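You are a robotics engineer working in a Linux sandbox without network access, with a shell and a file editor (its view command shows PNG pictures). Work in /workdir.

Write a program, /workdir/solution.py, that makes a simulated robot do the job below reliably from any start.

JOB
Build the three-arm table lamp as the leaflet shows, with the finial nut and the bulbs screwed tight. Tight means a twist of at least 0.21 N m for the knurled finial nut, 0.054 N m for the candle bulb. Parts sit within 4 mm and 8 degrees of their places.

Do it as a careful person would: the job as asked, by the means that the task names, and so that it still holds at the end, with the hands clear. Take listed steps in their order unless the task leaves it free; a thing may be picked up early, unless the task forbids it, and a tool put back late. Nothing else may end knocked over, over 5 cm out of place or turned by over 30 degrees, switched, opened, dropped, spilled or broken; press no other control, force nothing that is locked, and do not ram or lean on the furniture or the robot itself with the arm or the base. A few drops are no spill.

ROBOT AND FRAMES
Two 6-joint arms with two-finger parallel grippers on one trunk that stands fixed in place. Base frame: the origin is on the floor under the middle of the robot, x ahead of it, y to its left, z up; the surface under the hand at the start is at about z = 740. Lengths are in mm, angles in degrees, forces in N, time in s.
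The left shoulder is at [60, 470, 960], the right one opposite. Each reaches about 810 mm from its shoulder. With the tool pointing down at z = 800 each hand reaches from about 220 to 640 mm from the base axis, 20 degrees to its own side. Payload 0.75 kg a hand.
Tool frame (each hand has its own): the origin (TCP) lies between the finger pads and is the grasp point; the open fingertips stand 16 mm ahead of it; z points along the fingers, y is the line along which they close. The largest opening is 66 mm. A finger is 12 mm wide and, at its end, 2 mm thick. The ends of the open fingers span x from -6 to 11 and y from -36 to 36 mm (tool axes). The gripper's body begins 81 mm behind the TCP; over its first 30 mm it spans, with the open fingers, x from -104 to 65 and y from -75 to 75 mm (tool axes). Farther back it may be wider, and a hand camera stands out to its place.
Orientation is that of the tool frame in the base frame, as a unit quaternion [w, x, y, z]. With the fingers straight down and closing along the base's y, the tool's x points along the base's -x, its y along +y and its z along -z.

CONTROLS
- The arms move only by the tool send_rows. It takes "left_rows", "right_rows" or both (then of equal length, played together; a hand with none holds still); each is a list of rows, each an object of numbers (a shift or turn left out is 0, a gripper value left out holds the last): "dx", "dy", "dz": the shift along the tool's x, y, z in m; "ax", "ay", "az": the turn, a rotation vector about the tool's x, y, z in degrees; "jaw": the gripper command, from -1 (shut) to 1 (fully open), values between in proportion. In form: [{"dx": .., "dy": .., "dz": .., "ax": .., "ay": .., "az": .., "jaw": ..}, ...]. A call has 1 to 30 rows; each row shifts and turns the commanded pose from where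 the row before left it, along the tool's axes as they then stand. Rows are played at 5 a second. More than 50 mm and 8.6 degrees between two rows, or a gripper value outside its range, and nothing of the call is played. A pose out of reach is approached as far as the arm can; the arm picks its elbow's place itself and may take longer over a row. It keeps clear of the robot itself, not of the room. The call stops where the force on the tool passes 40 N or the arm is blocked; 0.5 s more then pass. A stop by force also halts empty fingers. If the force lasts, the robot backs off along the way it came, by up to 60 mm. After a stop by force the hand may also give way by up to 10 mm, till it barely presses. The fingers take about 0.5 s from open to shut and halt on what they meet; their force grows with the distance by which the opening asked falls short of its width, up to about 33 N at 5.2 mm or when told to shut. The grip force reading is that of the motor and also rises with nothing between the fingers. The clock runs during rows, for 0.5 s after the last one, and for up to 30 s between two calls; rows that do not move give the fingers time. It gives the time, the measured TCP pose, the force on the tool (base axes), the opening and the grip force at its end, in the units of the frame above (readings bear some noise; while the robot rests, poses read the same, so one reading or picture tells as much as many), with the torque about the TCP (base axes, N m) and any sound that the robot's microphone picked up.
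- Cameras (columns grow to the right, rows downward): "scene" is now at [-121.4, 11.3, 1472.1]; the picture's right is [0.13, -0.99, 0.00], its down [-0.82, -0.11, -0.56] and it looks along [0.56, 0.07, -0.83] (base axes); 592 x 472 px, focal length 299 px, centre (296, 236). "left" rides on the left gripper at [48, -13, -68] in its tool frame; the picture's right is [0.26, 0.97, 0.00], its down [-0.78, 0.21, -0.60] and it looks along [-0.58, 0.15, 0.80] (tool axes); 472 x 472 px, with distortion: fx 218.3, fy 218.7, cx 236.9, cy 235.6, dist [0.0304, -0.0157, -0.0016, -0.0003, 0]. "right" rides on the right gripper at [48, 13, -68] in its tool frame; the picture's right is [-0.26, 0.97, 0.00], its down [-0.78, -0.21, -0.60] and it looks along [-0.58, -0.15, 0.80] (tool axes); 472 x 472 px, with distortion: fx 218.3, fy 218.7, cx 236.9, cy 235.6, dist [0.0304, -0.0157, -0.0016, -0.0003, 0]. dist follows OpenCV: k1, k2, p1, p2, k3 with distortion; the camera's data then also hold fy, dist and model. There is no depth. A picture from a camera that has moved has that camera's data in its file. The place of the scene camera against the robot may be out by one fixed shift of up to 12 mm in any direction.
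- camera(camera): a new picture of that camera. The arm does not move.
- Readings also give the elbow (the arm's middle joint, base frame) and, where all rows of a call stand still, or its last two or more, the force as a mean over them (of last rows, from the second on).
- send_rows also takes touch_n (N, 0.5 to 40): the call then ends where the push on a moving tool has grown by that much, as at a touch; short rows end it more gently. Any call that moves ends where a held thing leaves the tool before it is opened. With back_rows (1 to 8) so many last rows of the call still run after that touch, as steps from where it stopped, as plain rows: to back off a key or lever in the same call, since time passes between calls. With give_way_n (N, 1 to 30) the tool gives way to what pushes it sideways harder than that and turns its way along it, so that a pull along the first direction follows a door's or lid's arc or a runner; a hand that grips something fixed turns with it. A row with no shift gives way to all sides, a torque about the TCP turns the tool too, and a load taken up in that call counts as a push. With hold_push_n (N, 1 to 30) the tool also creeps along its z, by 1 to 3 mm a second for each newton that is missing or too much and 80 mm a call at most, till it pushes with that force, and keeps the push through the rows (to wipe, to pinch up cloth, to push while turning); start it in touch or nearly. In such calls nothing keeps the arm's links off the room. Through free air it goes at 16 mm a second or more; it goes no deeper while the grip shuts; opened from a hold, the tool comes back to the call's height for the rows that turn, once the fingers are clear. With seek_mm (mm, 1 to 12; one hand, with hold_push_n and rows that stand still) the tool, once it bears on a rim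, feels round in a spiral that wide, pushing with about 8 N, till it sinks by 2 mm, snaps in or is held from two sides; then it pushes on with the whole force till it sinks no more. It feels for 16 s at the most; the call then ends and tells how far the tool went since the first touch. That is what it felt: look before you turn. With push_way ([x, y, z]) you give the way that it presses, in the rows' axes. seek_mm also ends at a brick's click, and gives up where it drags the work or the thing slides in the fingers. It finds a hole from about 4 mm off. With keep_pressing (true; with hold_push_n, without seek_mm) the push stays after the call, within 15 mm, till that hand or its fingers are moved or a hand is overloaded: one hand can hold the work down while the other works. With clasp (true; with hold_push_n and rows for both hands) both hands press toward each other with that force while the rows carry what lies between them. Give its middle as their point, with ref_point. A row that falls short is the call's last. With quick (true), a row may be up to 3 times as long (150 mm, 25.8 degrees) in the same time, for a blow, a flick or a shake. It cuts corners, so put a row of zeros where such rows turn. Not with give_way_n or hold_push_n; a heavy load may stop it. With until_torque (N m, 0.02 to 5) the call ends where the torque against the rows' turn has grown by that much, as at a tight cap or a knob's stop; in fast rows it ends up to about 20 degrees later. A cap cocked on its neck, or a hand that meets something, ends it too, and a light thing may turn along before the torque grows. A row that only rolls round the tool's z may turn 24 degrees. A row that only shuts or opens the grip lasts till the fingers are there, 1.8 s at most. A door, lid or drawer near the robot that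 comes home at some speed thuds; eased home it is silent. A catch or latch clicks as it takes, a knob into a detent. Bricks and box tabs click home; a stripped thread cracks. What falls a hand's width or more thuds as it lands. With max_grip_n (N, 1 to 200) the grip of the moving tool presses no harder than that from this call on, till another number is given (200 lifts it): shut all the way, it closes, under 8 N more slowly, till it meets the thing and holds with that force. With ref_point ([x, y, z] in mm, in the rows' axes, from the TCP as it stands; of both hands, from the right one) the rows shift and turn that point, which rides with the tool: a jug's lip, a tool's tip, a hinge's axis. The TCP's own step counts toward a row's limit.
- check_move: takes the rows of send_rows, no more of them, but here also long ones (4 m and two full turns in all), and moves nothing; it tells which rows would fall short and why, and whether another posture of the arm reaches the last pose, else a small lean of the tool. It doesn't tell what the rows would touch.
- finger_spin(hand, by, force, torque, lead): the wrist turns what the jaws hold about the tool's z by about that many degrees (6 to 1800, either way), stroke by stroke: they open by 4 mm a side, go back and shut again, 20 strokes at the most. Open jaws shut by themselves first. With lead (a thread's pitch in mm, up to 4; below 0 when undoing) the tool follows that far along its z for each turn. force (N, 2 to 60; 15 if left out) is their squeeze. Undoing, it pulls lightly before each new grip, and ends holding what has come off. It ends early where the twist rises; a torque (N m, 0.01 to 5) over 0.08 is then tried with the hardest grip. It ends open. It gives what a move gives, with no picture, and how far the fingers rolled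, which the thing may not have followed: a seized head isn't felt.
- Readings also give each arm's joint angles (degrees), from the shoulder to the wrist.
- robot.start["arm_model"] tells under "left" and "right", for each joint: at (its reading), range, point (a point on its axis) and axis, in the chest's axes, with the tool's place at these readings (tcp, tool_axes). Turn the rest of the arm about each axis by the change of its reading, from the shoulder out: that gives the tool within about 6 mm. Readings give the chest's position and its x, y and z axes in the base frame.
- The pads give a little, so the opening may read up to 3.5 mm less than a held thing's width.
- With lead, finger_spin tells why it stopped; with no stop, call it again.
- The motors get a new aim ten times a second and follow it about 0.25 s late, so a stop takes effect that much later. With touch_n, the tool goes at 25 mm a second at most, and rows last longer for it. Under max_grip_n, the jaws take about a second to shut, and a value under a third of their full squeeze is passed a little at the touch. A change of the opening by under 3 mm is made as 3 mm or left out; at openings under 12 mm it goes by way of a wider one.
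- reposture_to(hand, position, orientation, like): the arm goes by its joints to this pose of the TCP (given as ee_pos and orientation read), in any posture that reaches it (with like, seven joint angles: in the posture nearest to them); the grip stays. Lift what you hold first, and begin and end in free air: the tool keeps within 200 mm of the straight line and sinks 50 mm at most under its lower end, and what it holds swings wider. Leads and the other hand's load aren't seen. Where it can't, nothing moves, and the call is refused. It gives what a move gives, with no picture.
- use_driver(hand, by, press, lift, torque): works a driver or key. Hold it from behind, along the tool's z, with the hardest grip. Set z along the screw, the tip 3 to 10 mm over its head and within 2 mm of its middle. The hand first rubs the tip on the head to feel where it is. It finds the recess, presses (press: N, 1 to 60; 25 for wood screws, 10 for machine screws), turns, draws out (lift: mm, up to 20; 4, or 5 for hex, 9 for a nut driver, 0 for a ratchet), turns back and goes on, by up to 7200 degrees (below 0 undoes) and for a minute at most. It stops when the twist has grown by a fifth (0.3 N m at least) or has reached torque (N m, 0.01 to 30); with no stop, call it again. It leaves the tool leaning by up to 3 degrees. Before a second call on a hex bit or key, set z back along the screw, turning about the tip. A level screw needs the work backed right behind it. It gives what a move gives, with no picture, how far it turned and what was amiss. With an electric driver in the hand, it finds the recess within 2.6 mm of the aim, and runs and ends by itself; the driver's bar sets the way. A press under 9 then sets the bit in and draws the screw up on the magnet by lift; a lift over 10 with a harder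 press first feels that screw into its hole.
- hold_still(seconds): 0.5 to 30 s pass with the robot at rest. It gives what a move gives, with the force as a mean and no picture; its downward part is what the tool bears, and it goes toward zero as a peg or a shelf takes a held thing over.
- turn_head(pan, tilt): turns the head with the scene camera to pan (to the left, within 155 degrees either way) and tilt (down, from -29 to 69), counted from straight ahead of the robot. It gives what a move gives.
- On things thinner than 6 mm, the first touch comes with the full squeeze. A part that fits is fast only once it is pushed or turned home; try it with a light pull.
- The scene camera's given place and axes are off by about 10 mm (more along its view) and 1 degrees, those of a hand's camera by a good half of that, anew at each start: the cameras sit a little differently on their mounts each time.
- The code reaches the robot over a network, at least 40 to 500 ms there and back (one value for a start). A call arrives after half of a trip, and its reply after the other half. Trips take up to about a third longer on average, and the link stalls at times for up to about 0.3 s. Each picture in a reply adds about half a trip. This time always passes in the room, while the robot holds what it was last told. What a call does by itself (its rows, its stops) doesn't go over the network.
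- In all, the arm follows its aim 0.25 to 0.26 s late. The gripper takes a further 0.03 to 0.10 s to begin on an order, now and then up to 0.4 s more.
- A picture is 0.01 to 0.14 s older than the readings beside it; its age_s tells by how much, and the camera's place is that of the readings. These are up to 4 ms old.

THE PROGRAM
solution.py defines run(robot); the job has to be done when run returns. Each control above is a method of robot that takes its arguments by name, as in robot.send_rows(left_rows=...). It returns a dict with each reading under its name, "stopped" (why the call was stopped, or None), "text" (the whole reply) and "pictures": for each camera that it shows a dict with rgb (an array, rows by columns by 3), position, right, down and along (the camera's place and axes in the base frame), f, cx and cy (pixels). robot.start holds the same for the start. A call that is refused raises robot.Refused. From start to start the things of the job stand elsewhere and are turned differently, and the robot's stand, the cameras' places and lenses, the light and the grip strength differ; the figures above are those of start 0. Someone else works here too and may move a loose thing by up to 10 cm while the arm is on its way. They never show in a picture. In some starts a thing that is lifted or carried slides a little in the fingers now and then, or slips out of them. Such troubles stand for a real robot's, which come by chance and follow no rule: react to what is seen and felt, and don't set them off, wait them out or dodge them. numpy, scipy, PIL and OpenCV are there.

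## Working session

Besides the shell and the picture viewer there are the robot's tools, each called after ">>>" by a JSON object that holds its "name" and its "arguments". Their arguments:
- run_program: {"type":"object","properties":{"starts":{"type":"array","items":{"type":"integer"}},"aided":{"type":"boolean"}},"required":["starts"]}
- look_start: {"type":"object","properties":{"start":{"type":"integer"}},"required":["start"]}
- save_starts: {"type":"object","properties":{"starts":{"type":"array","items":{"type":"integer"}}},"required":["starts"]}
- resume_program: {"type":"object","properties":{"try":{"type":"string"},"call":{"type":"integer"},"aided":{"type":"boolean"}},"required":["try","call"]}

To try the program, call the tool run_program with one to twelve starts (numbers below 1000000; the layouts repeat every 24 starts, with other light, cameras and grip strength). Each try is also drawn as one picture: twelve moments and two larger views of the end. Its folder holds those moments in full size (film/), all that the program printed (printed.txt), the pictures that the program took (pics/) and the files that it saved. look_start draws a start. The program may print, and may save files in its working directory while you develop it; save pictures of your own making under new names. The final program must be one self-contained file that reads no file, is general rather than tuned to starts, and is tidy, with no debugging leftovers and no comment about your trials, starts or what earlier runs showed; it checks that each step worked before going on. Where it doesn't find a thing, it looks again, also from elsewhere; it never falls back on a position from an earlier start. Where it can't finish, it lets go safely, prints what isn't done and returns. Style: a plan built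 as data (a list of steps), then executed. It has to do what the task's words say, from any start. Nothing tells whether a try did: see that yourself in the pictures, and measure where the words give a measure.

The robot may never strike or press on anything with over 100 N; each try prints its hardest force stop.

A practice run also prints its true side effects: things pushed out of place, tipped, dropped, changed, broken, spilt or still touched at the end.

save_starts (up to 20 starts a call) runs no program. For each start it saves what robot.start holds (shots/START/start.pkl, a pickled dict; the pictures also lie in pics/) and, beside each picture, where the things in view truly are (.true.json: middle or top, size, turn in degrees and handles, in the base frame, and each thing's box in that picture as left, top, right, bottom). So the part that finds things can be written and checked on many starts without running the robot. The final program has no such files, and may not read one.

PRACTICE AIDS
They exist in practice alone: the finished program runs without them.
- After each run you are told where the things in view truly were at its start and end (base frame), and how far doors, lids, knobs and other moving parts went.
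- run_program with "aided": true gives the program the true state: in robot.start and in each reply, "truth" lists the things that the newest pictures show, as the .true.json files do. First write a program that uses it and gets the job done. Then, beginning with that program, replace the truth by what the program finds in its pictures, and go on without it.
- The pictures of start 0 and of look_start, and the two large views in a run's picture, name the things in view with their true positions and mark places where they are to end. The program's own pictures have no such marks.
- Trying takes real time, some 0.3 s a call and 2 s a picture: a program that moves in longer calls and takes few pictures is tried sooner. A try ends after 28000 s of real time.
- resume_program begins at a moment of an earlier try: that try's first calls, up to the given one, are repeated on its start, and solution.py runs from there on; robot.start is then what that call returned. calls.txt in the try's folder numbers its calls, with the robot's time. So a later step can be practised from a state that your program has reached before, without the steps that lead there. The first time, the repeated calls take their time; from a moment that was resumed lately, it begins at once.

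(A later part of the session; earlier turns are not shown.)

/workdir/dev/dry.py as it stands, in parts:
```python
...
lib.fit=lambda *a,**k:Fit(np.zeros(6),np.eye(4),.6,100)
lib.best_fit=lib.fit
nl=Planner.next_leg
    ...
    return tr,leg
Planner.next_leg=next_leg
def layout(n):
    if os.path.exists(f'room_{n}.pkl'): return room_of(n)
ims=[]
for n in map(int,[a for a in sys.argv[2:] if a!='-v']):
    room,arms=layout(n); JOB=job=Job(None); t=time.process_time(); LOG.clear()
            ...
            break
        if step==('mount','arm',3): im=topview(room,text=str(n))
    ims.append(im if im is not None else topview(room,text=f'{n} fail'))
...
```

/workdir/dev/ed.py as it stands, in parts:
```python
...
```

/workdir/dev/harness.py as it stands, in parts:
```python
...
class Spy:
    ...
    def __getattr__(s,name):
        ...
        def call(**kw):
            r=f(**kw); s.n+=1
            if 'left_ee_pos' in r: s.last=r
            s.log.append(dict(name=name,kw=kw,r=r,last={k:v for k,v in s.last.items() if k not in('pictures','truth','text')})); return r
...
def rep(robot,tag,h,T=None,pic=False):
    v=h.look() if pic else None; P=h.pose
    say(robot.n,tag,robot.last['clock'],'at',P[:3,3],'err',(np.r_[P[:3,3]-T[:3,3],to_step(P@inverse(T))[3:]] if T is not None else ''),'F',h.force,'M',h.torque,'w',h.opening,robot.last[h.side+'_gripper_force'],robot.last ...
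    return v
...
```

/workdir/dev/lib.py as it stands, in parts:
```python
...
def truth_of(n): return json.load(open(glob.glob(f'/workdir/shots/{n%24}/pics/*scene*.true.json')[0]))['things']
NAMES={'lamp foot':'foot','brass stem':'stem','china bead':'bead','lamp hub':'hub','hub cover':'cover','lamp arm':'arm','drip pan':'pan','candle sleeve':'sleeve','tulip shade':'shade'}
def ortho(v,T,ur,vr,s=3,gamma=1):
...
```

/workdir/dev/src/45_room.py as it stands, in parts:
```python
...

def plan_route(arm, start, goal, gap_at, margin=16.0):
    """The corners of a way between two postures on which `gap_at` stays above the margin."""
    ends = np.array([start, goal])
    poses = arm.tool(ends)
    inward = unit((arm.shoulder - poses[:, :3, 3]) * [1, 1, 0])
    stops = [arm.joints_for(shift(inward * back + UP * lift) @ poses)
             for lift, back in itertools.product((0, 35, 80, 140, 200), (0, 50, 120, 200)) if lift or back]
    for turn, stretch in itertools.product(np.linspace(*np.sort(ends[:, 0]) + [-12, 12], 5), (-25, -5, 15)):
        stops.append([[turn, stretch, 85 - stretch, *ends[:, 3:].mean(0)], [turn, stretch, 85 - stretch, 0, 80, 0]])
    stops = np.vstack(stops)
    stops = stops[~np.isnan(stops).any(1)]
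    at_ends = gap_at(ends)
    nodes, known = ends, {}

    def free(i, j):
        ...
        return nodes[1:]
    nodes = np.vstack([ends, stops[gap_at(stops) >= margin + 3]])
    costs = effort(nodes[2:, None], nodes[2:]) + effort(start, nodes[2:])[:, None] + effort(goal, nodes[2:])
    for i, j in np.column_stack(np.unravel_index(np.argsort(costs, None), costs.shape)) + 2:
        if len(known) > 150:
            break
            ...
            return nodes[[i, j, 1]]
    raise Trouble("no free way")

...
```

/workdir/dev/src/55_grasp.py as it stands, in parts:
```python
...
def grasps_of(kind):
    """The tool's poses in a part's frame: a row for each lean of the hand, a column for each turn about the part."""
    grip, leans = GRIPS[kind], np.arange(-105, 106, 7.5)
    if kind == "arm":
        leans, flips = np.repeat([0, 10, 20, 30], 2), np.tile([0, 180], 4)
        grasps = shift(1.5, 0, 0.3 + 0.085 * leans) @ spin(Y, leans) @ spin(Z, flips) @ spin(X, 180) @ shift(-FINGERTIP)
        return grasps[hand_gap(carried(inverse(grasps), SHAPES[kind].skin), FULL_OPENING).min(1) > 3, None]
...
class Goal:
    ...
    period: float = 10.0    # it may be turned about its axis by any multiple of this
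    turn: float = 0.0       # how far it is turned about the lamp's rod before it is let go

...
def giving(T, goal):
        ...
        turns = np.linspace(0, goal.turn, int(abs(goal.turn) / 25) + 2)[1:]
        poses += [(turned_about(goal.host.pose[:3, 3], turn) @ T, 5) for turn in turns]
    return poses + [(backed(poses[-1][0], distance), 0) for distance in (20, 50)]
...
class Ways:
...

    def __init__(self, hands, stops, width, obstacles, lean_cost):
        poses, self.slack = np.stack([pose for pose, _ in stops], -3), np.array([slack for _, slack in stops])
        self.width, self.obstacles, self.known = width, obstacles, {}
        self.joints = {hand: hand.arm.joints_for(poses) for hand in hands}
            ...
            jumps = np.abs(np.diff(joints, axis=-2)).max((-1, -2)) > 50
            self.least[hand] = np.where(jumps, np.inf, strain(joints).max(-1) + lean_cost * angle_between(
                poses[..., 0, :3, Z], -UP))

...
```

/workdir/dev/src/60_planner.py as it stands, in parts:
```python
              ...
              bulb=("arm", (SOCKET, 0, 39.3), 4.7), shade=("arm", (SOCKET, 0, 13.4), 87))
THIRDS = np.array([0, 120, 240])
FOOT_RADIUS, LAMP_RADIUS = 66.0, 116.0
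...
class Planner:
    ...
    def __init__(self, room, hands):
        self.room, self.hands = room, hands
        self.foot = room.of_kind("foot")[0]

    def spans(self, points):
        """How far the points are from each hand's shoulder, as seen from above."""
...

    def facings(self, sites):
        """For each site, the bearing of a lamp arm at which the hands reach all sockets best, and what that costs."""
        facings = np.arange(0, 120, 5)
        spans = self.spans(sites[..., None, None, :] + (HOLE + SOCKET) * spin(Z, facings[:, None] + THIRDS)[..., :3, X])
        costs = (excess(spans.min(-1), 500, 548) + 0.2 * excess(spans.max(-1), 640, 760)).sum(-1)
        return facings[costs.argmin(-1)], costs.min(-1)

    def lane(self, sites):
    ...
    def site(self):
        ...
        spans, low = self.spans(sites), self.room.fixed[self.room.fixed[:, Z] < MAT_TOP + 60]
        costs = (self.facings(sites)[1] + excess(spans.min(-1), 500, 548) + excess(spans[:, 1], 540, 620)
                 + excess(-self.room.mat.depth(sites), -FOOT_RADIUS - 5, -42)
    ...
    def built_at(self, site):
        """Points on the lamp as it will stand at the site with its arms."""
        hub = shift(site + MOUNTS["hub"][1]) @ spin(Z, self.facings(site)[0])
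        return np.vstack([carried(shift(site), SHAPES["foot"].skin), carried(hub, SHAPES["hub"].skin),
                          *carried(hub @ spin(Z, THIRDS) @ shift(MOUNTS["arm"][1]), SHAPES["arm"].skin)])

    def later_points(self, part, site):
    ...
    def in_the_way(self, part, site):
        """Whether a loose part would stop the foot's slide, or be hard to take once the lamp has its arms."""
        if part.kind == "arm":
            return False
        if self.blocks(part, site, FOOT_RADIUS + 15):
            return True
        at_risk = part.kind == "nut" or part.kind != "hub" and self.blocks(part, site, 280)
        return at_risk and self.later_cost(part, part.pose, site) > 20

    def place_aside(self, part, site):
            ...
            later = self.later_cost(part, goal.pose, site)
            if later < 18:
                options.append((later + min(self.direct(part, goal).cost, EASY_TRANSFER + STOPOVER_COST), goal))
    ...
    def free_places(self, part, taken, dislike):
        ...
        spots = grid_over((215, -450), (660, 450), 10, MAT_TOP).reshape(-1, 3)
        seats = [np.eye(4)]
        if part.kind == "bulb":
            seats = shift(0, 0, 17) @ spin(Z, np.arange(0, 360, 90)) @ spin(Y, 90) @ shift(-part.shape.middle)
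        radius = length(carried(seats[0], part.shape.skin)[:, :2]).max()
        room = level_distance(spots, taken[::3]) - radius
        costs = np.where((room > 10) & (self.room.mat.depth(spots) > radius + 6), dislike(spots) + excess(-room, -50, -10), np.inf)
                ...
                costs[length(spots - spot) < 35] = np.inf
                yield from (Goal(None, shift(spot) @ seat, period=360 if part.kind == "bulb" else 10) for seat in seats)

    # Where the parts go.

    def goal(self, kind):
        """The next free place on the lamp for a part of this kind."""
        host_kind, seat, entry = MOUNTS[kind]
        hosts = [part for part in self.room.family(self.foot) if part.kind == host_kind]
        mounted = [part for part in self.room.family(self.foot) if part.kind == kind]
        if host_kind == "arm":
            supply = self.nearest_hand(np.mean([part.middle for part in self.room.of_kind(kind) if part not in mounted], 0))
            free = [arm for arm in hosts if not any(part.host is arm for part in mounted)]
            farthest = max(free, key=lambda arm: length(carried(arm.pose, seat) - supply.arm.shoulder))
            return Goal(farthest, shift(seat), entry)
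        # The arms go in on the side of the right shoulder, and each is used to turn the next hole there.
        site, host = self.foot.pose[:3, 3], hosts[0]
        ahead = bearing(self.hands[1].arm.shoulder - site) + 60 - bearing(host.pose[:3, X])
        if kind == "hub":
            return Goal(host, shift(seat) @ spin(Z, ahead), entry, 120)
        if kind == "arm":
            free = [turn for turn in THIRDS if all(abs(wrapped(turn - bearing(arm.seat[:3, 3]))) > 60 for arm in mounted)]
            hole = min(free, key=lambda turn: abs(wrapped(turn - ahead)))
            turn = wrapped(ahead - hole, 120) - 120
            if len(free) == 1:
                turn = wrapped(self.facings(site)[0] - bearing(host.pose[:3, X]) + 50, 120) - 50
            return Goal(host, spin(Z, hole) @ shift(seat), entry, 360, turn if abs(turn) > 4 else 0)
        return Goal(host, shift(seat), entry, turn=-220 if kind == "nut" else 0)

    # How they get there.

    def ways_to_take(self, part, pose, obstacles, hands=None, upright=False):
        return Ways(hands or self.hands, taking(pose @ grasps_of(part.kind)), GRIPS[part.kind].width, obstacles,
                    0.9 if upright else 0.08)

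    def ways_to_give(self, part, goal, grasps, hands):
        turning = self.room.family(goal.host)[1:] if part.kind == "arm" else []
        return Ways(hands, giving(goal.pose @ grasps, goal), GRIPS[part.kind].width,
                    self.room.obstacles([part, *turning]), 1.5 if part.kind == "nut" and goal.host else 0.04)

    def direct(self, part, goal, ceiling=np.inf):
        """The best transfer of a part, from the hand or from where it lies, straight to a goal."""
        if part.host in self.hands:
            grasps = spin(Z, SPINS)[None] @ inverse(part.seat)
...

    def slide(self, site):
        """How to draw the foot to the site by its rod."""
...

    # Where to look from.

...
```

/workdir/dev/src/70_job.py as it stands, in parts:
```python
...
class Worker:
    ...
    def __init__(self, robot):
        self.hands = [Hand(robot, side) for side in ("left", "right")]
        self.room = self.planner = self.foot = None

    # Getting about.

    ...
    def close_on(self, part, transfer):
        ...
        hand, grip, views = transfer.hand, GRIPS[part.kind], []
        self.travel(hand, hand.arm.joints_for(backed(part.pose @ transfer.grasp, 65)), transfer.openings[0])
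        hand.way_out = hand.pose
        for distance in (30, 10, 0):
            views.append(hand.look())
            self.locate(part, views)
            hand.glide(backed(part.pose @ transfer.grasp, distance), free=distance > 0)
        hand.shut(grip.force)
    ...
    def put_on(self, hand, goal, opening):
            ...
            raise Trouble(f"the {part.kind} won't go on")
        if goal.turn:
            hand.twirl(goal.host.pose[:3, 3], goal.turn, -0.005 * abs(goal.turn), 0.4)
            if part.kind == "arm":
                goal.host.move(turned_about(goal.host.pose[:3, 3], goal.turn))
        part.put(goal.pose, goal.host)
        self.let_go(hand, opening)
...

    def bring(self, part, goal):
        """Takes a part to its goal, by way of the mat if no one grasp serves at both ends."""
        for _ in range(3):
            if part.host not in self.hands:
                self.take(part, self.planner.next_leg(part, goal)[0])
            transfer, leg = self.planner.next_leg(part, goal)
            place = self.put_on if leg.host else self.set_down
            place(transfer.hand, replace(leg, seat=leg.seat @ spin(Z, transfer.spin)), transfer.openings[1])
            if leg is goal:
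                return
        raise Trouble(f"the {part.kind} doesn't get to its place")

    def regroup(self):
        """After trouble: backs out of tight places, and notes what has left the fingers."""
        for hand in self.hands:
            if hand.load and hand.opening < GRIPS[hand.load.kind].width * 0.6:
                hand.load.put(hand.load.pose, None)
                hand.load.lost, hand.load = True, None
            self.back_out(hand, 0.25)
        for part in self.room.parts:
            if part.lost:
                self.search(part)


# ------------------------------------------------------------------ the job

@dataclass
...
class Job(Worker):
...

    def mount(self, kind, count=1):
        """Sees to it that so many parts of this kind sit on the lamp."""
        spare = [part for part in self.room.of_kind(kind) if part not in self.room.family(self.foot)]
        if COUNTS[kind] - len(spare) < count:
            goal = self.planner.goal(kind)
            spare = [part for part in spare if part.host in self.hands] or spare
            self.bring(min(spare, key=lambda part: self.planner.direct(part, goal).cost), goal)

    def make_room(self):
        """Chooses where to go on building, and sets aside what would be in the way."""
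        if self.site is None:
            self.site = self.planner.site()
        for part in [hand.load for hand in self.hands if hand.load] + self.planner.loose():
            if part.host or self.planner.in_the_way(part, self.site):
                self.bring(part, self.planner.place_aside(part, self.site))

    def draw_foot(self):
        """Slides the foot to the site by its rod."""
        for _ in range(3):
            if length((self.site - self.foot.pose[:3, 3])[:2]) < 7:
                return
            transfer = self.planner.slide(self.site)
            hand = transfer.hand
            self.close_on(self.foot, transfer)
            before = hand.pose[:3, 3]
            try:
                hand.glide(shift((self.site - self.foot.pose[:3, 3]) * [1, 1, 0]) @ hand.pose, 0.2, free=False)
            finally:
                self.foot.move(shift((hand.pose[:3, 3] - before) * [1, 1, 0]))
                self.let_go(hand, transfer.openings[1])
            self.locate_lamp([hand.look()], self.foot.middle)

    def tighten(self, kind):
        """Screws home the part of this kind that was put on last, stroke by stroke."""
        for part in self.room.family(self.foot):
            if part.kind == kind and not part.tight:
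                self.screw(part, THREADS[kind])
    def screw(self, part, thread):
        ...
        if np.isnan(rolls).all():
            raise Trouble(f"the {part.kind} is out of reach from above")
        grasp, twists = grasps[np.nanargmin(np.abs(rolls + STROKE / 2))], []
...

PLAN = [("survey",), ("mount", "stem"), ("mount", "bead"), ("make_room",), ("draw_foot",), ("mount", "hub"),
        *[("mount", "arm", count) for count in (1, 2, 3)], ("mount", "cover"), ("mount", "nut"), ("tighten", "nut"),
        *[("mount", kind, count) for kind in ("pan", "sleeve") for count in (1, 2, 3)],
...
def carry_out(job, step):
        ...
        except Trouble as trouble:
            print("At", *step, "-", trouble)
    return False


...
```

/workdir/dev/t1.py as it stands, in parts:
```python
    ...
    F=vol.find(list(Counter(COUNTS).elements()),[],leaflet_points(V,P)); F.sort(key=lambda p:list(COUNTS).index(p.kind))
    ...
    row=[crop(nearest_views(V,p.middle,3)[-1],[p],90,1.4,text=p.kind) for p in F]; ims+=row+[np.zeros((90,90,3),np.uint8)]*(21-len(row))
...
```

```bash
cd /workdir/dev; python3 - <<'EOF'
exec(open('/workdir/dev/ed.py').read())
# routes
sub('45','''def plan_route(arm, start, goal, gap_at, margin=16.0):
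    """The corners of a way between two postures on which `gap_at` stays above the margin."""
    ends = np.array([start, goal])
    poses = arm.tool(ends)
    inward = unit((arm.shoulder - poses[:, :3, 3]) * [1, 1, 0])
    stops = [arm.joints_for(shift(inward * back + UP * lift) @ poses)
             for lift, back in itertools.product((0, 35, 80, 140, 200), (0, 50, 120, 200)) if lift or back]
    for turn, stretch in itertools.product(np.linspace(*np.sort(ends[:, 0]) + [-12, 12], 5), (-25, -5, 15)):
        stops.append([[turn, stretch, 85 - stretch, *ends[:, 3:].mean(0)], [turn, stretch, 85 - stretch, 0, 80, 0]])
    stops = np.vstack(stops)
    stops = stops[~np.isnan(stops).any(1)]
    at_ends = gap_at(ends)
    nodes, known = ends, {}
''','''def stops_between(arm, ends):
    """Postures that a way between two others might go through: above each end, nearer the shoulder, and high up."""
    poses = arm.tool(ends)
    inward = unit((arm.shoulder - poses[:, :3, 3]) * [1, 1, 0])
    stops = [arm.joints_for(shift(inward * back + UP * lift) @ poses)
             for lift, back in itertools.product((0, 35, 80, 140, 200), (0, 50, 120, 200)) if lift or back]
    for step in np.random.default_rng(0).normal([0, 0, 90, 0, 0, 0], [45, 45, 35, 15, 15, 10], (25, 6)):
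        stops.append(arm.joints_for(shift(poses[:, :3, 3]) @ from_step(step) @ shift(-poses[:, :3, 3]) @ poses))
    for turn, stretch in itertools.product(np.linspace(*np.sort(ends[:, 0]) + [-12, 12], 5), (-25, -5, 15)):
        stops.append([[turn, stretch, 85 - stretch, *ends[:, 3:].mean(0)], [turn, stretch, 85 - stretch, 0, 80, 0]])
    stops = np.vstack(stops)
    return stops[~np.isnan(stops).any(1)]


def plan_route(arm, start, goal, gap_at, margin=16.0):
    """The corners of a way between two postures on which `gap_at` stays above the margin, or else a smaller one."""
    nodes, known = np.array([start, goal]), {}
    at_ends = gap_at(nodes)
''')
sub('45','''    nodes = np.vstack([ends, stops[gap_at(stops) >= margin + 3]])
''','''    stops = stops_between(arm, nodes)
    nodes = np.vstack([nodes, stops[gap_at(stops) >= margin + 3]])
''')
sub('45','len(known) > 150','len(known) > 300')
sub('45','''    raise Trouble("no free way")''','''    if margin > 5:
        return plan_route(arm, start, goal, gap_at, margin / 2)
    raise Trouble("there is no free way for the arm")''')
# grasps
sub('55','np.arange(-105, 106, 7.5)','np.arange(-135, 136, 7.5)')
sub('55','np.repeat([0, 10, 20, 30], 2), np.tile([0, 180], 4)','np.repeat(np.arange(-15, 41, 5), 2), np.tile([0, 180], 12)')
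sub('55','0.3 + 0.085 * leans','0.3 + 0.085 * np.abs(leans)')
sub('55',"# how far it is turned about the lamp's rod before it is let go","# how far it is screwed on before it is let go")
sub('55','turned_about(goal.host.pose[:3, 3], turn)','turned_about(goal.pose[:3, 3], turn)')
sub('55','''    def __init__(self, hands, stops, width, obstacles, lean_cost):
        poses, self.slack = np.stack([pose for pose, _ in stops], -3), np.array([slack for _, slack in stops])
''','''    def __init__(self, hands, stops, width, obstacles, lean_cost, shunned):
        poses, self.slack = np.stack([pose for pose, _ in stops], -3), np.array([slack for _, slack in stops])
        dislike = lean_cost * angle_between(poses[..., 0, :3, Z], -UP)
        for T in shunned:
            alike = (length(poses[..., :3, 3] - T[:3, 3]) < 20) & (np.sum(poses[..., :3, :3] * T[:3, :3], (-1, -2)) > 2.8)
            dislike += 12 * alike.any(-1)
''')
sub('55','''strain(joints).max(-1) + lean_cost * angle_between(
                poses[..., 0, :3, Z], -UP))''','strain(joints).max(-1) + dislike)')
s=open('src/60_planner.py').read()
a=s.index('    # Where the parts go.'); b=s.index('    def direct(')
s=s[:a]+'''    # Where the parts go.

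    def mounted(self, kind):
        return [part for part in self.room.family(self.foot) if part.kind == kind]

    def spare(self, kind):
        """The parts of a kind that are still to be mounted, or the one that is in a hand."""
        spare = [part for part in self.room.of_kind(kind) if part not in self.mounted(kind)]
        return [part for part in spare if part.host in self.hands] or spare

    def goals(self, kind):
        """The places on the lamp that may be filled next by a part of this kind."""
        host_kind, seat, entry = MOUNTS[kind]
        hosts, mounted = self.mounted(host_kind), self.mounted(kind)
        if host_kind == "arm":
            supply = self.nearest_hand(np.mean([part.middle for part in self.spare(kind)], 0))
            free = [arm for arm in hosts if not any(part.host is arm for part in mounted)]
            return [Goal(max(free, key=lambda arm: length(carried(arm.pose, seat) - supply.arm.shoulder)), shift(seat), entry)]
        if kind == "arm":
            return [Goal(hosts[0], spin(Z, turn) @ shift(seat), entry, 360) for turn in THIRDS
                    if all(abs(wrapped(turn - bearing(arm.seat[:3, 3]))) > 60 for arm in mounted)]
        if kind == "hub":
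            return [Goal(self.foot, shift(seat) @ spin(Z, self.turn_to_face(self.foot)), entry, 120)]
        return [Goal(self.foot, shift(seat), entry, turn=-220 if kind == "nut" else 0)]

    def turn_to_face(self, part):
        """How far a part on the lamp's rod is from the bearing at which the hands reach all sockets best."""
        costs = self.facing_costs(self.foot.pose[:3, 3])
        return wrapped(FACINGS[costs.argmin()] - bearing(part.pose[:3, X]), 120)

    def choose(self, kind):
        """The easiest of the spare parts of a kind, with its goal and what taking it there costs."""
        return min([(self.direct(part, goal).cost, part, goal) for part in self.spare(kind) for goal in self.goals(kind)],
                   key=lambda option: option[0])

    def turn_for_arm(self):
        """How far to turn the hub so that the next arm goes in easily."""
        hub, costs = self.mounted("hub")[0], {}
        seat = hub.seat
        for turn in (0, -30, 30, -60, 60, -90, 90, -120, 120):
            if min(costs.values(), default=np.inf) > 18 + abs(turn) / 20:
                hub.seat = seat @ spin(Z, turn)
                costs[turn] = self.choose("arm")[0] + (turn != 0) * (12 + abs(turn) / 20)
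        hub.seat = seat
        return min(costs, key=costs.get)

    # How they get there.

    def ways_to_take(self, part, pose, obstacles, hands=None, upright=False):
        return Ways(hands or self.hands, taking(pose @ grasps_of(part.kind)), GRIPS[part.kind].width, obstacles,
                    0.9 if upright else 0.08, self.shunned)

    def ways_to_give(self, part, goal, grasps, hands):
        return Ways(hands, giving(goal.pose @ grasps, goal), GRIPS[part.kind].width, self.room.obstacles([part]),
                    1.5 if goal.turn else 0.04, self.shunned)

'''+s[b:]
a=s.index('    def slide(self'); b=s.index('    # Where to look from.')
s=s[:a]+'''    def handle(self, handles, moved, motions):
        """By which of the handles, and how, a hand can take part of the lamp through a row of motions."""
        obstacles, options = self.room.obstacles(self.room.family(moved)), []
        for part in handles:
            T = part.pose @ grasps_of(part.kind)
            stops = [backed(T, 65), backed(T, 30), *(motion @ T for motion in motions[::4]), backed(motions[-1] @ T, 50)]
            ways = Ways(self.hands, [(pose, 0) for pose in stops], GRIPS[part.kind].width, obstacles, 0.08, self.shunned)
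            options.append((part, best_transfer(grasps_of(part.kind), ways, ways, 360)))
        part, transfer = min(options, key=lambda option: option[1].cost)
        if not transfer.hand:
            raise Trouble(f"no way to move the {moved.kind}")
        return part, transfer

'''+s[b:]
open('src/60_planner.py','w').write(s)
sub('60','''    def facings(self, sites):
        """For each site, the bearing of a lamp arm at which the hands reach all sockets best, and what that costs."""
        facings = np.arange(0, 120, 5)
        spans = self.spans(sites[..., None, None, :] + (HOLE + SOCKET) * spin(Z, facings[:, None] + THIRDS)[..., :3, X])
        costs = (excess(spans.min(-1), 500, 548) + 0.2 * excess(spans.max(-1), 640, 760)).sum(-1)
        return facings[costs.argmin(-1)], costs.min(-1)
''','''    def facing_costs(self, sites):
        """For each site and each bearing of the lamp's arms, how hard the sockets are to reach."""
        spans = self.spans(sites[..., None, None, :] + (HOLE + SOCKET) * spin(Z, FACINGS[:, None] + THIRDS)[..., :3, X])
        return (excess(spans.min(-1), 500, 548) + 0.2 * excess(spans.max(-1), 640, 760) + 0.002 * spans.min(-1)).sum(-1)
''')
sub('60','self.facings(sites)[1]','self.facing_costs(sites).min(-1)')
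sub('60','THIRDS = np.array([0, 120, 240])','THIRDS, FACINGS = np.array([0, 120, 240]), np.arange(0, 120, 5)')
sub('60','''        hub = shift(site + MOUNTS["hub"][1]) @ spin(Z, self.facings(site)[0])
        return np.vstack([carried(shift(site), SHAPES["foot"].skin), carried(hub, SHAPES["hub"].skin),
                          *carried(hub @ spin(Z, THIRDS) @ shift(MOUNTS["arm"][1]), SHAPES["arm"].skin)])
''','''        poses = dict(foot=shift(site) @ spin(Z, FACINGS[self.facing_costs(site).argmin(), None]))
        for kind in ("hub", "nut", "arm", "pan"):
            host, seat, _ = MOUNTS[kind]
            poses[kind] = poses[host] @ spin(Z, THIRDS if kind == "arm" else 0) @ shift(seat)
        return np.vstack([points for kind in poses for points in carried(poses[kind], SHAPES[kind].skin)])
''')
sub('60','''        self.foot = room.of_kind("foot")[0]
''','''        self.foot = room.of_kind("foot")[0]
        self.shunned = []       # tool poses at which something went wrong
''')
sub('60','''        """Whether a loose part would stop the foot's slide, or be hard to take once the lamp has its arms."""
        if part.kind == "arm":
            return False
        if self.blocks(part, site, FOOT_RADIUS + 15):
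            return True
        at_risk = part.kind == "nut" or part.kind != "hub" and self.blocks(part, site, 280)
        return at_risk and self.later_cost(part, part.pose, site) > 20
''','''        """Whether a loose part would be hard to take once the lamp has its arms."""
        at_risk = part.kind == "nut" or part.kind not in ("hub", "arm") and self.blocks(part, site, 280)
        return at_risk and self.later_cost(part, part.pose, site) > 15
''')
sub('60','if later < 18:','if later < 14:')
sub('60','''        seats = [np.eye(4)]
        if part.kind == "bulb":
            seats = shift(0, 0, 17) @ spin(Z, np.arange(0, 360, 90)) @ spin(Y, 90) @ shift(-part.shape.middle)
        radius = length(carried(seats[0], part.shape.skin)[:, :2]).max()
''','''        seats = [] if part.kind == "bulb" else [(np.eye(4), 10)]
        if part.kind == "bulb" or part.pose[Z, Z] < 0.5 and part.kind != "pan":
            lying = shift(0, 0, part.shape.box[1, X]) @ spin(Z, SPINS[::9]) @ spin(Y, 90) @ shift(-part.shape.middle)
            seats += [(seat, 360) for seat in lying]
        radius = length(carried(seats[-1][0], part.shape.skin)[:, :2]).max()
''')
sub('60','''(Goal(None, shift(spot) @ seat, period=360 if part.kind == "bulb" else 10) for seat in seats)''','''(Goal(None, shift(spot) @ seat) for seat in seats)''')
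sub('60','[(np.eye(4), 10)]','[np.eye(4)]')
sub('60','seats += [(seat, 360) for seat in lying]','seats += list(lying)')
sub('60','seats[-1][0]','seats[-1]')
s=open('src/70_job.py').read()
a=s.index('    def mount(self'); b=s.index('    def tighten(')
s=s[:a]+'''    def mount(self, kind, count=1):
        """Sees to it that so many parts of this kind sit on the lamp."""
        if len(self.planner.mounted(kind)) < count:
            if kind == "arm" and count > 1 and not any(hand.load for hand in self.hands):
                self.turn_hub(self.planner.turn_for_arm())
            self.bring(*self.planner.choose(kind)[1:])

    def set_aside(self, needs_moving):
        for part in [hand.load for hand in self.hands if hand.load] + self.planner.loose():
            if part.host or needs_moving(part):
                self.bring(part, self.planner.place_aside(part, self.site))

    def draw_foot(self):
        """Clears a lane, and slides the foot by its rod to where the hands reach over the whole lamp."""
        if self.site is None:
            self.site = self.planner.site()
        self.set_aside(lambda part: part.kind != "arm" and self.planner.blocks(part, self.site, FOOT_RADIUS + 25))
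        for _ in range(3):
            way = (self.site - self.foot.pose[:3, 3]) * [1, 1, 0]
            if length(way) > 7:
                self.shove([self.foot], self.foot, shift(np.linspace(0, way, 29)), 0.2)
        self.site = self.foot.pose[:3, 3]

    def make_room(self):
        """Sets aside what would be hard to take once the lamp has its arms."""
        self.set_aside(lambda part: self.planner.in_the_way(part, self.site))

    def turn_hub(self, turn):
        if abs(turn) > 5:
            motions = turned_about(self.foot.pose[:3, 3], np.linspace(0, turn, 29))
            self.shove(self.planner.mounted("arm"), self.planner.mounted("hub")[0], motions, 0.4)

    def face_arms(self):
        self.turn_hub(self.planner.turn_to_face(self.planner.mounted("hub")[0]))

'''+s[b:]
a=s.index('    def bring(self'); b=s.index('    def regroup(')
s=s[:a]+'''    def bring(self, part, goal):
        """Takes a part to its goal, by way of the mat if no one grasp serves at both ends."""
        for _ in range(3):
            if part.host not in self.hands:
                self.take(part, self.planner.next_leg(part, goal)[0])
            transfer, leg = self.planner.next_leg(part, goal)
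            turned = replace(leg, seat=leg.seat @ spin(Z, transfer.spin))
            self.attempt = turned.pose @ transfer.grasp
            (self.put_on if leg.host else self.set_down)(transfer.hand, turned, transfer.openings[1])
            if leg is goal:
                return
        raise Trouble(f"the {part.kind} doesn't get to its place")

    def shove(self, handles, moved, motions, speed):
        """Grips the lamp by one of the handles, and takes a part of it through a row of motions."""
        handle, transfer = self.planner.handle(handles, moved, motions)
        hand = transfer.hand
        self.close_on(handle, transfer)
        try:
            hand.trace(motions[1:] @ hand.pose, speed, free=False)
            moved.move(motions[-1])
        finally:
            self.let_go(hand, transfer.openings[1])
        self.locate_lamp([hand.look()], handle.middle, moved)

'''+s[b:]
open('src/70_job.py','w').write(s)
sub('70','''        if goal.turn:
            hand.twirl(goal.host.pose[:3, 3], goal.turn, -0.005 * abs(goal.turn), 0.4)
            if part.kind == "arm":
                goal.host.move(turned_about(goal.host.pose[:3, 3], goal.turn))
''','''        if goal.turn:
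            hand.twirl(goal.pose[:3, 3], goal.turn, -1, 0.4)
''')
sub('70','''        self.travel(hand, hand.arm.joints_for(backed(part.pose @ transfer.grasp, 65)), transfer.openings[0])
        hand.way_out = hand.pose
        for distance in (30, 10, 0):
            views.append(hand.look())
            self.locate(part, views)
''','''        self.attempt = part.pose @ transfer.grasp
        self.travel(hand, hand.arm.joints_for(backed(self.attempt, 65)), transfer.openings[0])
        hand.way_out = hand.pose
        for distance in (30, 10, 0):
            views.append(hand.look())
            if part in self.room.family(self.foot):
                self.locate_lamp(views[-2:], carried(part.pose, UP * grip.height), part)
            else:
                self.locate(part, views)
''')
sub('70','''        self.room = self.planner = self.foot = None
''','''        self.room = self.planner = self.foot = None
        self.attempt = None     # the tool pose at which a hand last set out to take or leave something
''')
sub('70','''            print("At", *step, "-", trouble)
''','''            print("At", *step, "-", trouble)
            job.shun_attempt()
''')
sub('70','''    def regroup(self):''','''    def shun_attempt(self):
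        if self.attempt is not None:
            self.planner.shunned.append(self.attempt)
        self.attempt = None

    def regroup(self):''')
sub('70','''("make_room",), ("draw_foot",), ("mount", "hub"),
        *[("mount", "arm", count) for count in (1, 2, 3)], ("mount", "cover")''','''("draw_foot",), ("make_room",), ("mount", "hub"),
        *[("mount", "arm", count) for count in (1, 2, 3)], ("face_arms",), ("mount", "cover")''')
sub('dry.py','''Planner.next_leg=next_leg
''','''Planner.next_leg=next_leg
sv=Worker.shove
def shove(s,h,m,mo,sp): LOG.append(f'shove-{m.kind}{bearing(mo[-1][:3,0]):.0f}'); sv(s,h,m,mo,sp)
Worker.shove=shove
''')
sub('dry.py',"step==('mount','arm',3)","step==('face_arms',)")
EOF
sed -i '/^if .plan_route. in fr:$/,$d' /dev/null; export OPENBLAS_NUM_THREADS=1; (timeout 550 python3 dry.py a.png 0 3 5 6 9 10 > o1.txt 2>&1 &  timeout 550 python3 dry.py b.png 13 14 19 20 21 23 > o2.txt 2>&1; wait); cat o1.txt o2.txt
```

```text
0 [522. -43.] -> [ 386. -116.] cpu 23 sim 1925 pics 249 stem:r45/5 bead:r23/3 cover>:l15/10 shove-foot0 nut~:l38/11 nut>:r0/4 hub:l37/4 arm:r1/7 arm:r1/10 arm:r21/16 cover:l30/8 nut:r0/2 pan:l52/11 pan:l45/7 pan:l15/3 sleeve:r30/6 sleeve:l45/6 sleeve:l23/3 bulb:r39/7 bulb:r37/17 bulb:r11/8 shade:l74/9 shade:l52/8 shade:l21/3
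3 [537. -41.] -> [386. -50.] cpu 18 sim 1965 pics 249 stem:r45/5 bead:r30/4 cover>:l15/5 shove-foot0 nut~:l38/11 nut>:r15/18 hub:l23/3 arm:r1/4 arm:r1/5 arm:r6/8 cover:l23/6 nut:r0/2 pan:l53/9 pan:l15/2 pan:l0/0 sleeve:l15/2 sleeve:r15/2 sleeve:l45/12 bulb:r3/3 bulb:r3/4 bulb:r19/6 shade:l38/5 shade:l29/4 shade:l14/2
5 [521. -49.] -> [ 386. -122.] cpu 21 sim 1960 pics 256 stem:r45/5 bead:r22/3 cover>:l15/8 shove-foot0 nut>:l30/8 sleeve>:r45/11 sleeve>:r7/1 hub:l38/5 arm:r1/4 arm:r1/5 arm:r11/8 cover:l30/10 nut:r0/7 pan:l53/14 pan:l45/6 pan:l7/1 sleeve:r0/0 sleeve:l60/9 sleeve:l45/7 bulb:r35/6 bulb:r3/4 bulb:r22/5 shade:l9/7 shade:l51/6 shade:l22/3
6 [512. -58.] -> [ 380. -128.] cpu 41 sim 2019 pics 270 stem:r45/30 bead:l45/6 cover>:r15/6 shove-foot0 nut~:l38/10[10s] nut>:r15/34 sleeve>:r45/15 sleeve>:r7/2 hub:r30/4 arm:r1/4 arm:r1/4 arm:r11/8 cover:r8/9 nut:r0/2 pan:r45/11 pan:l45/5 pan:l7/1 sleeve:r0/0 sleeve:l60/11 sleeve:l45/7 bulb:r32/5 bulb:r22/6 bulb:r20/8 shade~:l1/0 shade:r30/16 shade:l59/9 shade:l22/3
9 [411.  99.] -> [320.  46.] cpu 18 sim 1893 pics 243 stem:r38/38 bead:l0/0 cover>:l0/4 shove-foot0 hub:l0/0 arm:r1/4 shove-hub30 arm:r11/7 arm:l1/9 shove-hub-30 cover:l8/5 nut:l0/0 pan:l15/2 pan:l0/0 pan:l15/2 sleeve:l15/2 sleeve:l7/1 sleeve:r30/5 bulb:r10/4 bulb:r38/8 bulb:r11/5 shade:l8/2 shade:l1/0 shade:l14/2
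10 [515.  52.] -> [374.  40.] cpu 20 sim 1977 pics 254 stem:l45/5 bead:l22/3 cover>:l0/13 shove-foot0 nut>:l15/15 hub:l0/0 arm:r26/17 shove-hub60 arm:r6/16 shove-hub90 arm:r21/22 shove-hub-30 cover:l8/5 nut:l0/2 pan:l22/14 pan:l0/5 pan:l0/6 sleeve:l22/3 sleeve:l15/2 sleeve:r23/5 bulb:r19/7 bulb:r16/6 bulb:r23/22 shade:l29/4 shade:l6/1 shade:l23/3
13 [461.  -9.] -> [338. -44.] cpu 22 sim 1949 pics 249 stem:l45/5 bead:r15/2 cover>:l0/7 shove-foot0 nut~:l15/6 nut>:r15/9 hub:l7/1 arm:r2/8 arm:r1/9 arm:r1/9 cover:l15/5 nut:r0/2 pan:l38/6 pan:l15/3 pan:l0/0 sleeve:r15/3 sleeve:l23/3 sleeve:l23/4 bulb:r23/5 bulb:r2/4 bulb:r20/12 shade:l30/5 shade:l28/3 shade:l15/2
14 [492. -88.] -> [374. -50.] cpu 20 sim 1900 pics 242 stem:r45/5 bead:r15/2 cover>:l15/12 shove-foot0 nut>:r45/19 hub:l15/2 arm:r1/10 arm:r1/12 arm:r1/13 cover:l15/5 nut:r0/2 pan:l52/12 pan:l15/7 pan:l8/7 sleeve:l15/2 sleeve:r0/0 sleeve:l38/8 bulb:r31/5 bulb:r3/4 bulb:r3/4 shade:l42/5 shade:l21/3 shade:l7/1
19 [460. -75.] -> [ 356. -128.] cpu 20 sim 1912 pics 242 stem:r45/5 bead:r0/0 cover>:l22/6 shove-foot0 nut>:l30/9 hub:r15/2 arm:r1/4 arm:r1/4 arm:r6/6 cover:l30/7 nut:r0/3 pan:r37/8 pan:l45/5 pan:l8/2 sleeve:r30/4 sleeve:l45/6 sleeve:l38/9 bulb:r2/3 bulb:r31/5 bulb:r2/4 shade:l1/3 shade:l39/9 shade:l21/3
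20 [497.  75.] -> [374.  40.] cpu 17 sim 1970 pics 254 stem:l45/5 bead:l15/2 cover>:l0/11 shove-foot0 nut>:l22/17 hub:l0/0 arm:r11/19 shove-hub90 arm:r6/20 shove-hub120 arm:r41/31 shove-hub30 cover:l0/4 nut:l0/2 pan:l23/13 pan:l0/6 pan:l0/7 sleeve:l22/3 sleeve:l7/1 sleeve:r37/10 bulb:r25/5 bulb:r11/5 bulb:r12/5 shade:l29/4 shade:l6/1 shade:l1/0
21 [567. -47.] -> [ 416. -128.] cpu 33 sim 1766 pics 233 stem:r45/7 bead:r45/9 cover>:r0/7 sleeve>:r37/4 sleeve>:r8/1 shove-foot0 nut~:l23/6 nut>:r0/5 hub:l45/5 arm:r1/5 arm:r6/6 shove-hub30 arm:r41/17 shove-hub-30 cover:r0/4 nut:r0/2 pan~:l30/9 pan:r15/29 pan:l53/7 pan:l15/2 sleeve:r0/0 sleeve:l52/7 sleeve:l23/4 bulb:r2/4 bulb:r39/7 FAIL ('mount', 'bulb', 3) no way to bring the bulb to its place
23 [ 480. -103.] -> [ 380. -146.] cpu 33 sim 1967 pics 256 stem:r45/5 bead:r0/0 cover>:r7/8 shove-foot0 nut>:l38/13 sleeve>:r7/1 hub:r30/4 arm:r1/7 arm:r1/8 arm:r21/17 cover:r15/5 nut:r8/19 pan:r37/11 pan:l53/11 pan:l15/7 sleeve:l15/2 sleeve:r37/11 sleeve:l52/12 bulb:r39/15 bulb:r20/11 bulb:r20/17 shade~:l6/1 shade:r30/8 shade:l61/9 shade:l31/4sed: couldn't edit /dev/null: not a regular file
```

```bash
cd /workdir/dev; df -h /workdir | tail -1; ls ../runs/039_start0 ../runs/039_start0/pics | head -20; python3 - <<'EOF'
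import pickle
from lib import *
L=pickle.load(open('/workdir/runs/039_start0/log.pkl','rb'))
for e in L[3:8]: print(e['name'],[k for k in e['r'] if not k.startswith(('left_','right_'))]); 
e=[e for e in L if e['name']=='camera'][2]; print(str(e['r']['truth'])[:900])
EOF
cat > wrap.py <<'EOF'


# ================================================================== development wrapper
import pickle, time, traceback, os
from PIL import Image
np.set_printoptions(suppress=True, linewidth=200, precision=1, floatmode="fixed")
TRUE_NAMES={'lamp foot':'foot','brass stem':'stem','china bead':'bead','lamp hub':'hub','hub cover':'cover','lamp arm':'arm','drip pan':'pan','candle sleeve':'sleeve','tulip shade':'shade'}
class Dev: job=None; n=0; last=None; truth=[]; out=None; crops=[]; records=[]; depth=0; number=0
def say(*a): print(f"{Dev.n:4d} {Dev.last['clock']:6.0f}",*a,file=Dev.out,flush=True)
def things_of(t):
    if isinstance(t,dict): return t['things'] if 'things' in t else [x for v in t.values() for x in things_of(v)]
    return [x for v in t for x in ([v] if 'name' in v else things_of(v))]
class Spy:
    def __init__(s,robot): s.r=robot; s.start=robot.start; s.Refused=robot.Refused; Dev.last=robot.start if 'clock' in robot.start else dict(clock=0)
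    def __getattr__(s,name):
        def call(**kw):
            r=getattr(s.r,name)(**kw); Dev.n+=1
            if 'left_ee_pos' in r: Dev.last=r
            if r.get('truth') and name=='camera': Dev.truth=things_of(r['truth'])
            if r.get('stopped'): say('STOPPED',r['stopped'])
            for k in r:
                if 'sound' in k or 'out of reach' in k: say('NOTE',k,r[k])
            return r
        return call
def crop(v,parts,text,size=200,others=()):
    px=v.pixels(np.vstack([p.skin for p in parts])); px=px[(px>-500).all(1)]; px=np.clip(px,-20,492) if len(px) else np.zeros((1,2)); c=(px.min(0)+px.max(0))/2; r=max((px.max(0)-px.min(0)).max()/2*1.2,25); s=size/(2*r); o=c-r
    im=cv2.warpAffine(np.clip((v.rgb/255)**.75*255,0,255).astype(np.uint8),np.array([[s,0,(.5-o[0])*s-.5],[0,s,(.5-o[1])*s-.5]]),(size,size),flags=cv2.INTER_LINEAR)
    L=sight(v,[(p.shape,p.pose) for p in parts],[(p.shape,p.pose) for p in others])
    for p in v.pixels(L.points):
        q=np.round((p-o+.5)*s-.5).astype(int)
        if (q>=0).all() and (q<size).all(): im[q[1],q[0]]=(255,0,0)
    cv2.putText(im,text,(2,12),0,.4,(0,0,0),3); cv2.putText(im,text,(2,12),0,.4,(255,255,255),1); return im
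def flush_crops(name):
    if Dev.crops:
        ims=Dev.crops+[0*Dev.crops[0]]*(-len(Dev.crops)%8); Image.fromarray(np.vstack([np.hstack(ims[i:i+8]) for i in range(0,len(ims),8)])).save(f'crops_{name}.jpg',quality=88)
    pickle.dump(Dev.records,open(f'fits_{name}.pkl','wb')); Dev.crops=[]; Dev.records=[]
def true_of(part):
    T=[t for t in Dev.truth if TRUE_NAMES.get(t['name'])==part.kind]
    if not T: return ''
    c=lambda t:np.array(t['centre'],float); t=min(T,key=lambda t:length(c(t)-part.middle)); F=[t for t in Dev.truth if t['name']=='lamp foot']
    d=part.middle-c(t)
    return f"true {c(t)} tilt {t['tilt']}"+(f" relerr {d-(Dev.job.foot.middle-c(F[0]))}" if F and part.kind!='foot' else f" err {d}")
def logged(name):
    inner=globals()[name]
    def outer(parts,views,axes,spread,others=(),*a,**k):
        Dev.depth+=1; t=time.process_time()
        try: f=inner(parts,views,axes,spread,others,*a,**k)
        finally: Dev.depth-=1
        import sys; who=sys._getframe(1).f_code.co_name
        if Dev.depth==0 and who!='settle':
            moved=[Part(p.kind,f.motion@p.pose) for p in parts]
            say('  ',who,parts[0].kind,f.step,f'sup {f.support:.2f} n {f.count}',true_of(moved[0]),f'{time.process_time()-t:.1f}s')
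            Dev.records.append(dict(who=who,parts=[(p.kind,p.pose) for p in parts],others=[(p.kind,p.pose) for p in others],axes=axes,spread=spread,step=f.step,support=f.support,truth=Dev.truth,
                views=[(v.number,v.arm.side,v.joints,v.opening,v.focal,v.centre,v.distortion) for v in views]))
            Dev.crops.append(crop(views[-1],moved,f'{views[-1].number} {who[:9]} {parts[0].kind} {f.support:.2f}',others=others))
        return f
    globals()[name]=outer
logged('fit'); logged('best_fit')
def patch(cls,name,before=None,after=None):
    inner=getattr(cls,name)
    def outer(*a,**k):
        if before: before(*a,**k)
        r=inner(*a,**k)
        if after: after(r,*a,**k)
        return r
    setattr(cls,name,outer)
patch(Hand,'look',after=lambda v,h:setattr(v,'number',Dev.n))
def feel(h): return f"F {np.array(Dev.last[h.side+'_wrist_force'])} w {h.opening}"
patch(Hand,'glide',after=lambda r,h,T,speed=.4,free=True:say('   glide',h.side,h.pose[:3,3],'miss',h.pose[:3,3]-T[:3,3],f'{length(to_step(inverse(T)@h.pose)[3:]):.1f}',feel(h)))
patch(Hand,'swing',after=lambda r,h,c,o=None:say('   swing',h.side,len(c),h.pose[:3,3],h.joints.round().astype(int),'miss',h.pose[:3,3]-h.arm.tool(c[-1])[:3,3]))
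patch(Hand,'twirl',after=lambda r,h,c,d,*a,**k:say('   twirl',h.side,round(d),f'q6 {h.joints[5]:.0f} z {h.pose[2,3]:.1f} twist {-h.twist:.2f}',feel(h)))
patch(Hand,'shut',after=lambda r,h,f:say('   shut',h.side,feel(h),Dev.last[h.side+'_gripper_force']))
patch(Planner,'next_leg',after=lambda r,s,part,goal:say(' plan',part.kind,'held' if part.host in s.hands else 'loose',part.middle,'->',r[1].pose[:3,3],r[0].hand.side,f'lean {angle_between((r[1].pose@r[0].grasp)[:3,2],-UP):.0f} camera {"up" if (r[1].pose@r[0].grasp)[2,0]>0 else "down"} cost {r[0].cost:.0f}',np.array(r[0].openings,float)))
patch(Worker,'search',before=lambda s,p:say(' SEARCH',p.kind,p.middle),after=lambda r,s,p:say(' FOUND',p.kind,p.middle,p.pose[:3,2],true_of(p)))
patch(Trouble,'__init__',before=lambda s,*a:say('TROUBLE',*a))
def dump(job):
    P=job.room.parts; host=lambda p:None if p.host is None else p.host.side if p.host in job.hands else P.index(p.host)
    return dict(parts=[(p.kind,p.seat,host(p),p.support,p.lost,p.tight) for p in P],fixed=job.room.fixed,mat=job.room.mat.__dict__,site=job.site,shunned=job.planner.shunned,n=Dev.n,
        hands=[({k:v for k,v in h.__dict__.items() if k not in('robot','arm','load','view')},h.arm.__dict__) for h in job.hands])
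def restore(job,S):
    P=[Part(k,seat,None,sup,lost,tight) for k,seat,_,sup,lost,tight in S['parts']]
    for p,e in zip(P,S['parts']):
        p.host=None if e[2] is None else job.hands[e[2]=='right'] if isinstance(e[2],str) else P[e[2]]
        if isinstance(e[2],str): p.host.load=p
    mat=Mat.__new__(Mat); mat.__dict__.update(S['mat']); job.room=Room(mat,P,S['fixed']); job.planner=Planner(job.room,job.hands); job.foot=job.planner.foot; job.site=S['site']; job.planner.shunned=S['shunned']; Dev.n=S['n']
    for h,(d,a) in zip(job.hands,S['hands']): h.__dict__.update(d); h.arm.__dict__.update(a)
real_carry_out,real_run=carry_out,run
class Done(BaseException): pass
def carry_out(job,step):
    Dev.job=job; k=Dev.number; Dev.number+=1
    if RESUME and k==0:
        restore(job,pickle.load(open(RESUME[0],'rb')))
    if RESUME and k<RESUME[1]: return True
    if k>=STOP: raise Done
    if job.room: pickle.dump(dump(job),open(f'state_{k}.pkl','wb'))
    say('STEP',k,*step,f'cpu {time.process_time():.0f}')
    try: return real_carry_out(job,step)
    finally:
        flush_crops(k)
        if k==0 and job.room: say('found',' '.join(f'{p.kind}:{p.support:.2f}' for p in job.room.parts))
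def run(robot):
    Dev.out=open('log.txt','w')
    if 'left_ee_pos' not in robot.start:
        S=pickle.load(open(RESUME[0],'rb')); robot.start.update({f'{s}_{k}':v for s in('left','right') for k,v in dict(orientation=[0,0,1,0],ee_pos=[300,0,1000],gripper_width=66,torque=[0,0,0]).items()})
    try: real_run(Spy(robot))
    except Done: pickle.dump(dump(Dev.job),open(f'state_{STOP}.pkl','wb')); say('STEP',STOP,'(stop)')
    except Exception: say(traceback.format_exc()); print(traceback.format_exc()[-500:])
    say('END',f'cpu {time.process_time():.0f}')
EOF
cat > build.py <<'EOF'
"""build.py final | dev [stop] | resume RUN STEP [stop]"""
import sys,glob,pickle
code=''.join(open(f).read() for f in sorted(glob.glob('/workdir/dev/src/*.py'))); a=sys.argv[1:]
if a[0]=='dev': code+=f"\nRESUME,STOP=None,{a[1] if a[1:] else 99}\n"+open('/workdir/dev/wrap.py').read()
if a[0]=='resume':
    f=f'/workdir/runs/{a[1]}/state_{a[2]}.pkl'; code+=f"\nRESUME,STOP=({f!r},{a[2]}),{a[3] if a[3:] else 99}\n"+open('/workdir/dev/wrap.py').read(); print('resume',a[1],'call',pickle.load(open(f,'rb'))['n'])
compile(code,'solution.py','exec'); open('/workdir/solution.py','w').write(code)
EOF
python3 build.py dev 10
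```

```text
/dev/vda        252G  3.1G   79G   4% /
../runs/039_start0:
calls.txt
film
film.png
log.pkl
out.txt
pics
printed.txt
solution.py

../runs/039_start0/pics:
643_right.json
643_right.png
647_right.json
647_right.png
649_right.json
649_right.png
652_right.json
652_right.png
654_right.json
send_rows ['stopped', 'text', 'clock', "right joints allow a turn about the tool's z of", 'chest position', 'chest axes', 'head pan, tilt', 'truth', 'pictures']
camera ['stopped', 'text', 'taken', 'truth', 'pictures']
send_rows ['stopped', 'text', 'clock', "right joints allow a turn about the tool's z of", 'chest position', 'chest axes', 'head pan, tilt', 'truth', 'pictures']
camera ['stopped', 'text', 'taken', 'truth', 'pictures']
send_rows ['stopped', 'text', 'clock', "right joints allow a turn about the tool's z of", 'chest position', 'chest axes', 'head pan, tilt', 'truth', 'pictures']
[{'name': 'lamp foot', 'centre': [430.0, -108.0, 829.0], 'size': [132.0, 132.0, 160.0], 'yaw': -95.0, 'tilt': 0, 'foot_top_z': [749.0, 909.0]}, {'name': 'brass stem', 'centre': [430.0, -108.0, 803.0], 'size': [41.0, 41.0, 36.0], 'yaw': 158.0, 'tilt': 0, 'foot_top_z': [785.0, 821.0]}, {'name': 'china bead', 'centre': [430.0, -108.0, 836.0], 'size': [41.0, 41.0, 30.0], 'yaw': 156.0, 'tilt': 0, 'foot_top_z': [821.0, 851.0]}, {'name': 'lamp hub', 'centre': [430.0, -108.0, 864.0], 'size': [56.0, 56.0, 26.0], 'yaw': 59.0, 'tilt': 0, 'foot_top_z': [851.0, 877.0]}, {'name': 'hub cover', 'centre': [430.0, -108.0, 892.0], 'size': [47.0, 47.0, 14.0], 'yaw': -94.0, 'tilt': 0, 'foot_top_z': [885.0, 899.0]}, {'name': 'lamp arm', 'centre': [466.0, -55.0, 883.0], 'size': [103.0, 31.0, 79.0], 'yaw': 55.0, 'tilt': 0, 'foot_top_z': [844.0, 923.0]}, {'name': 'drip pan', 'centre': [487.0, -26.0, 895.0], 'siz
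```

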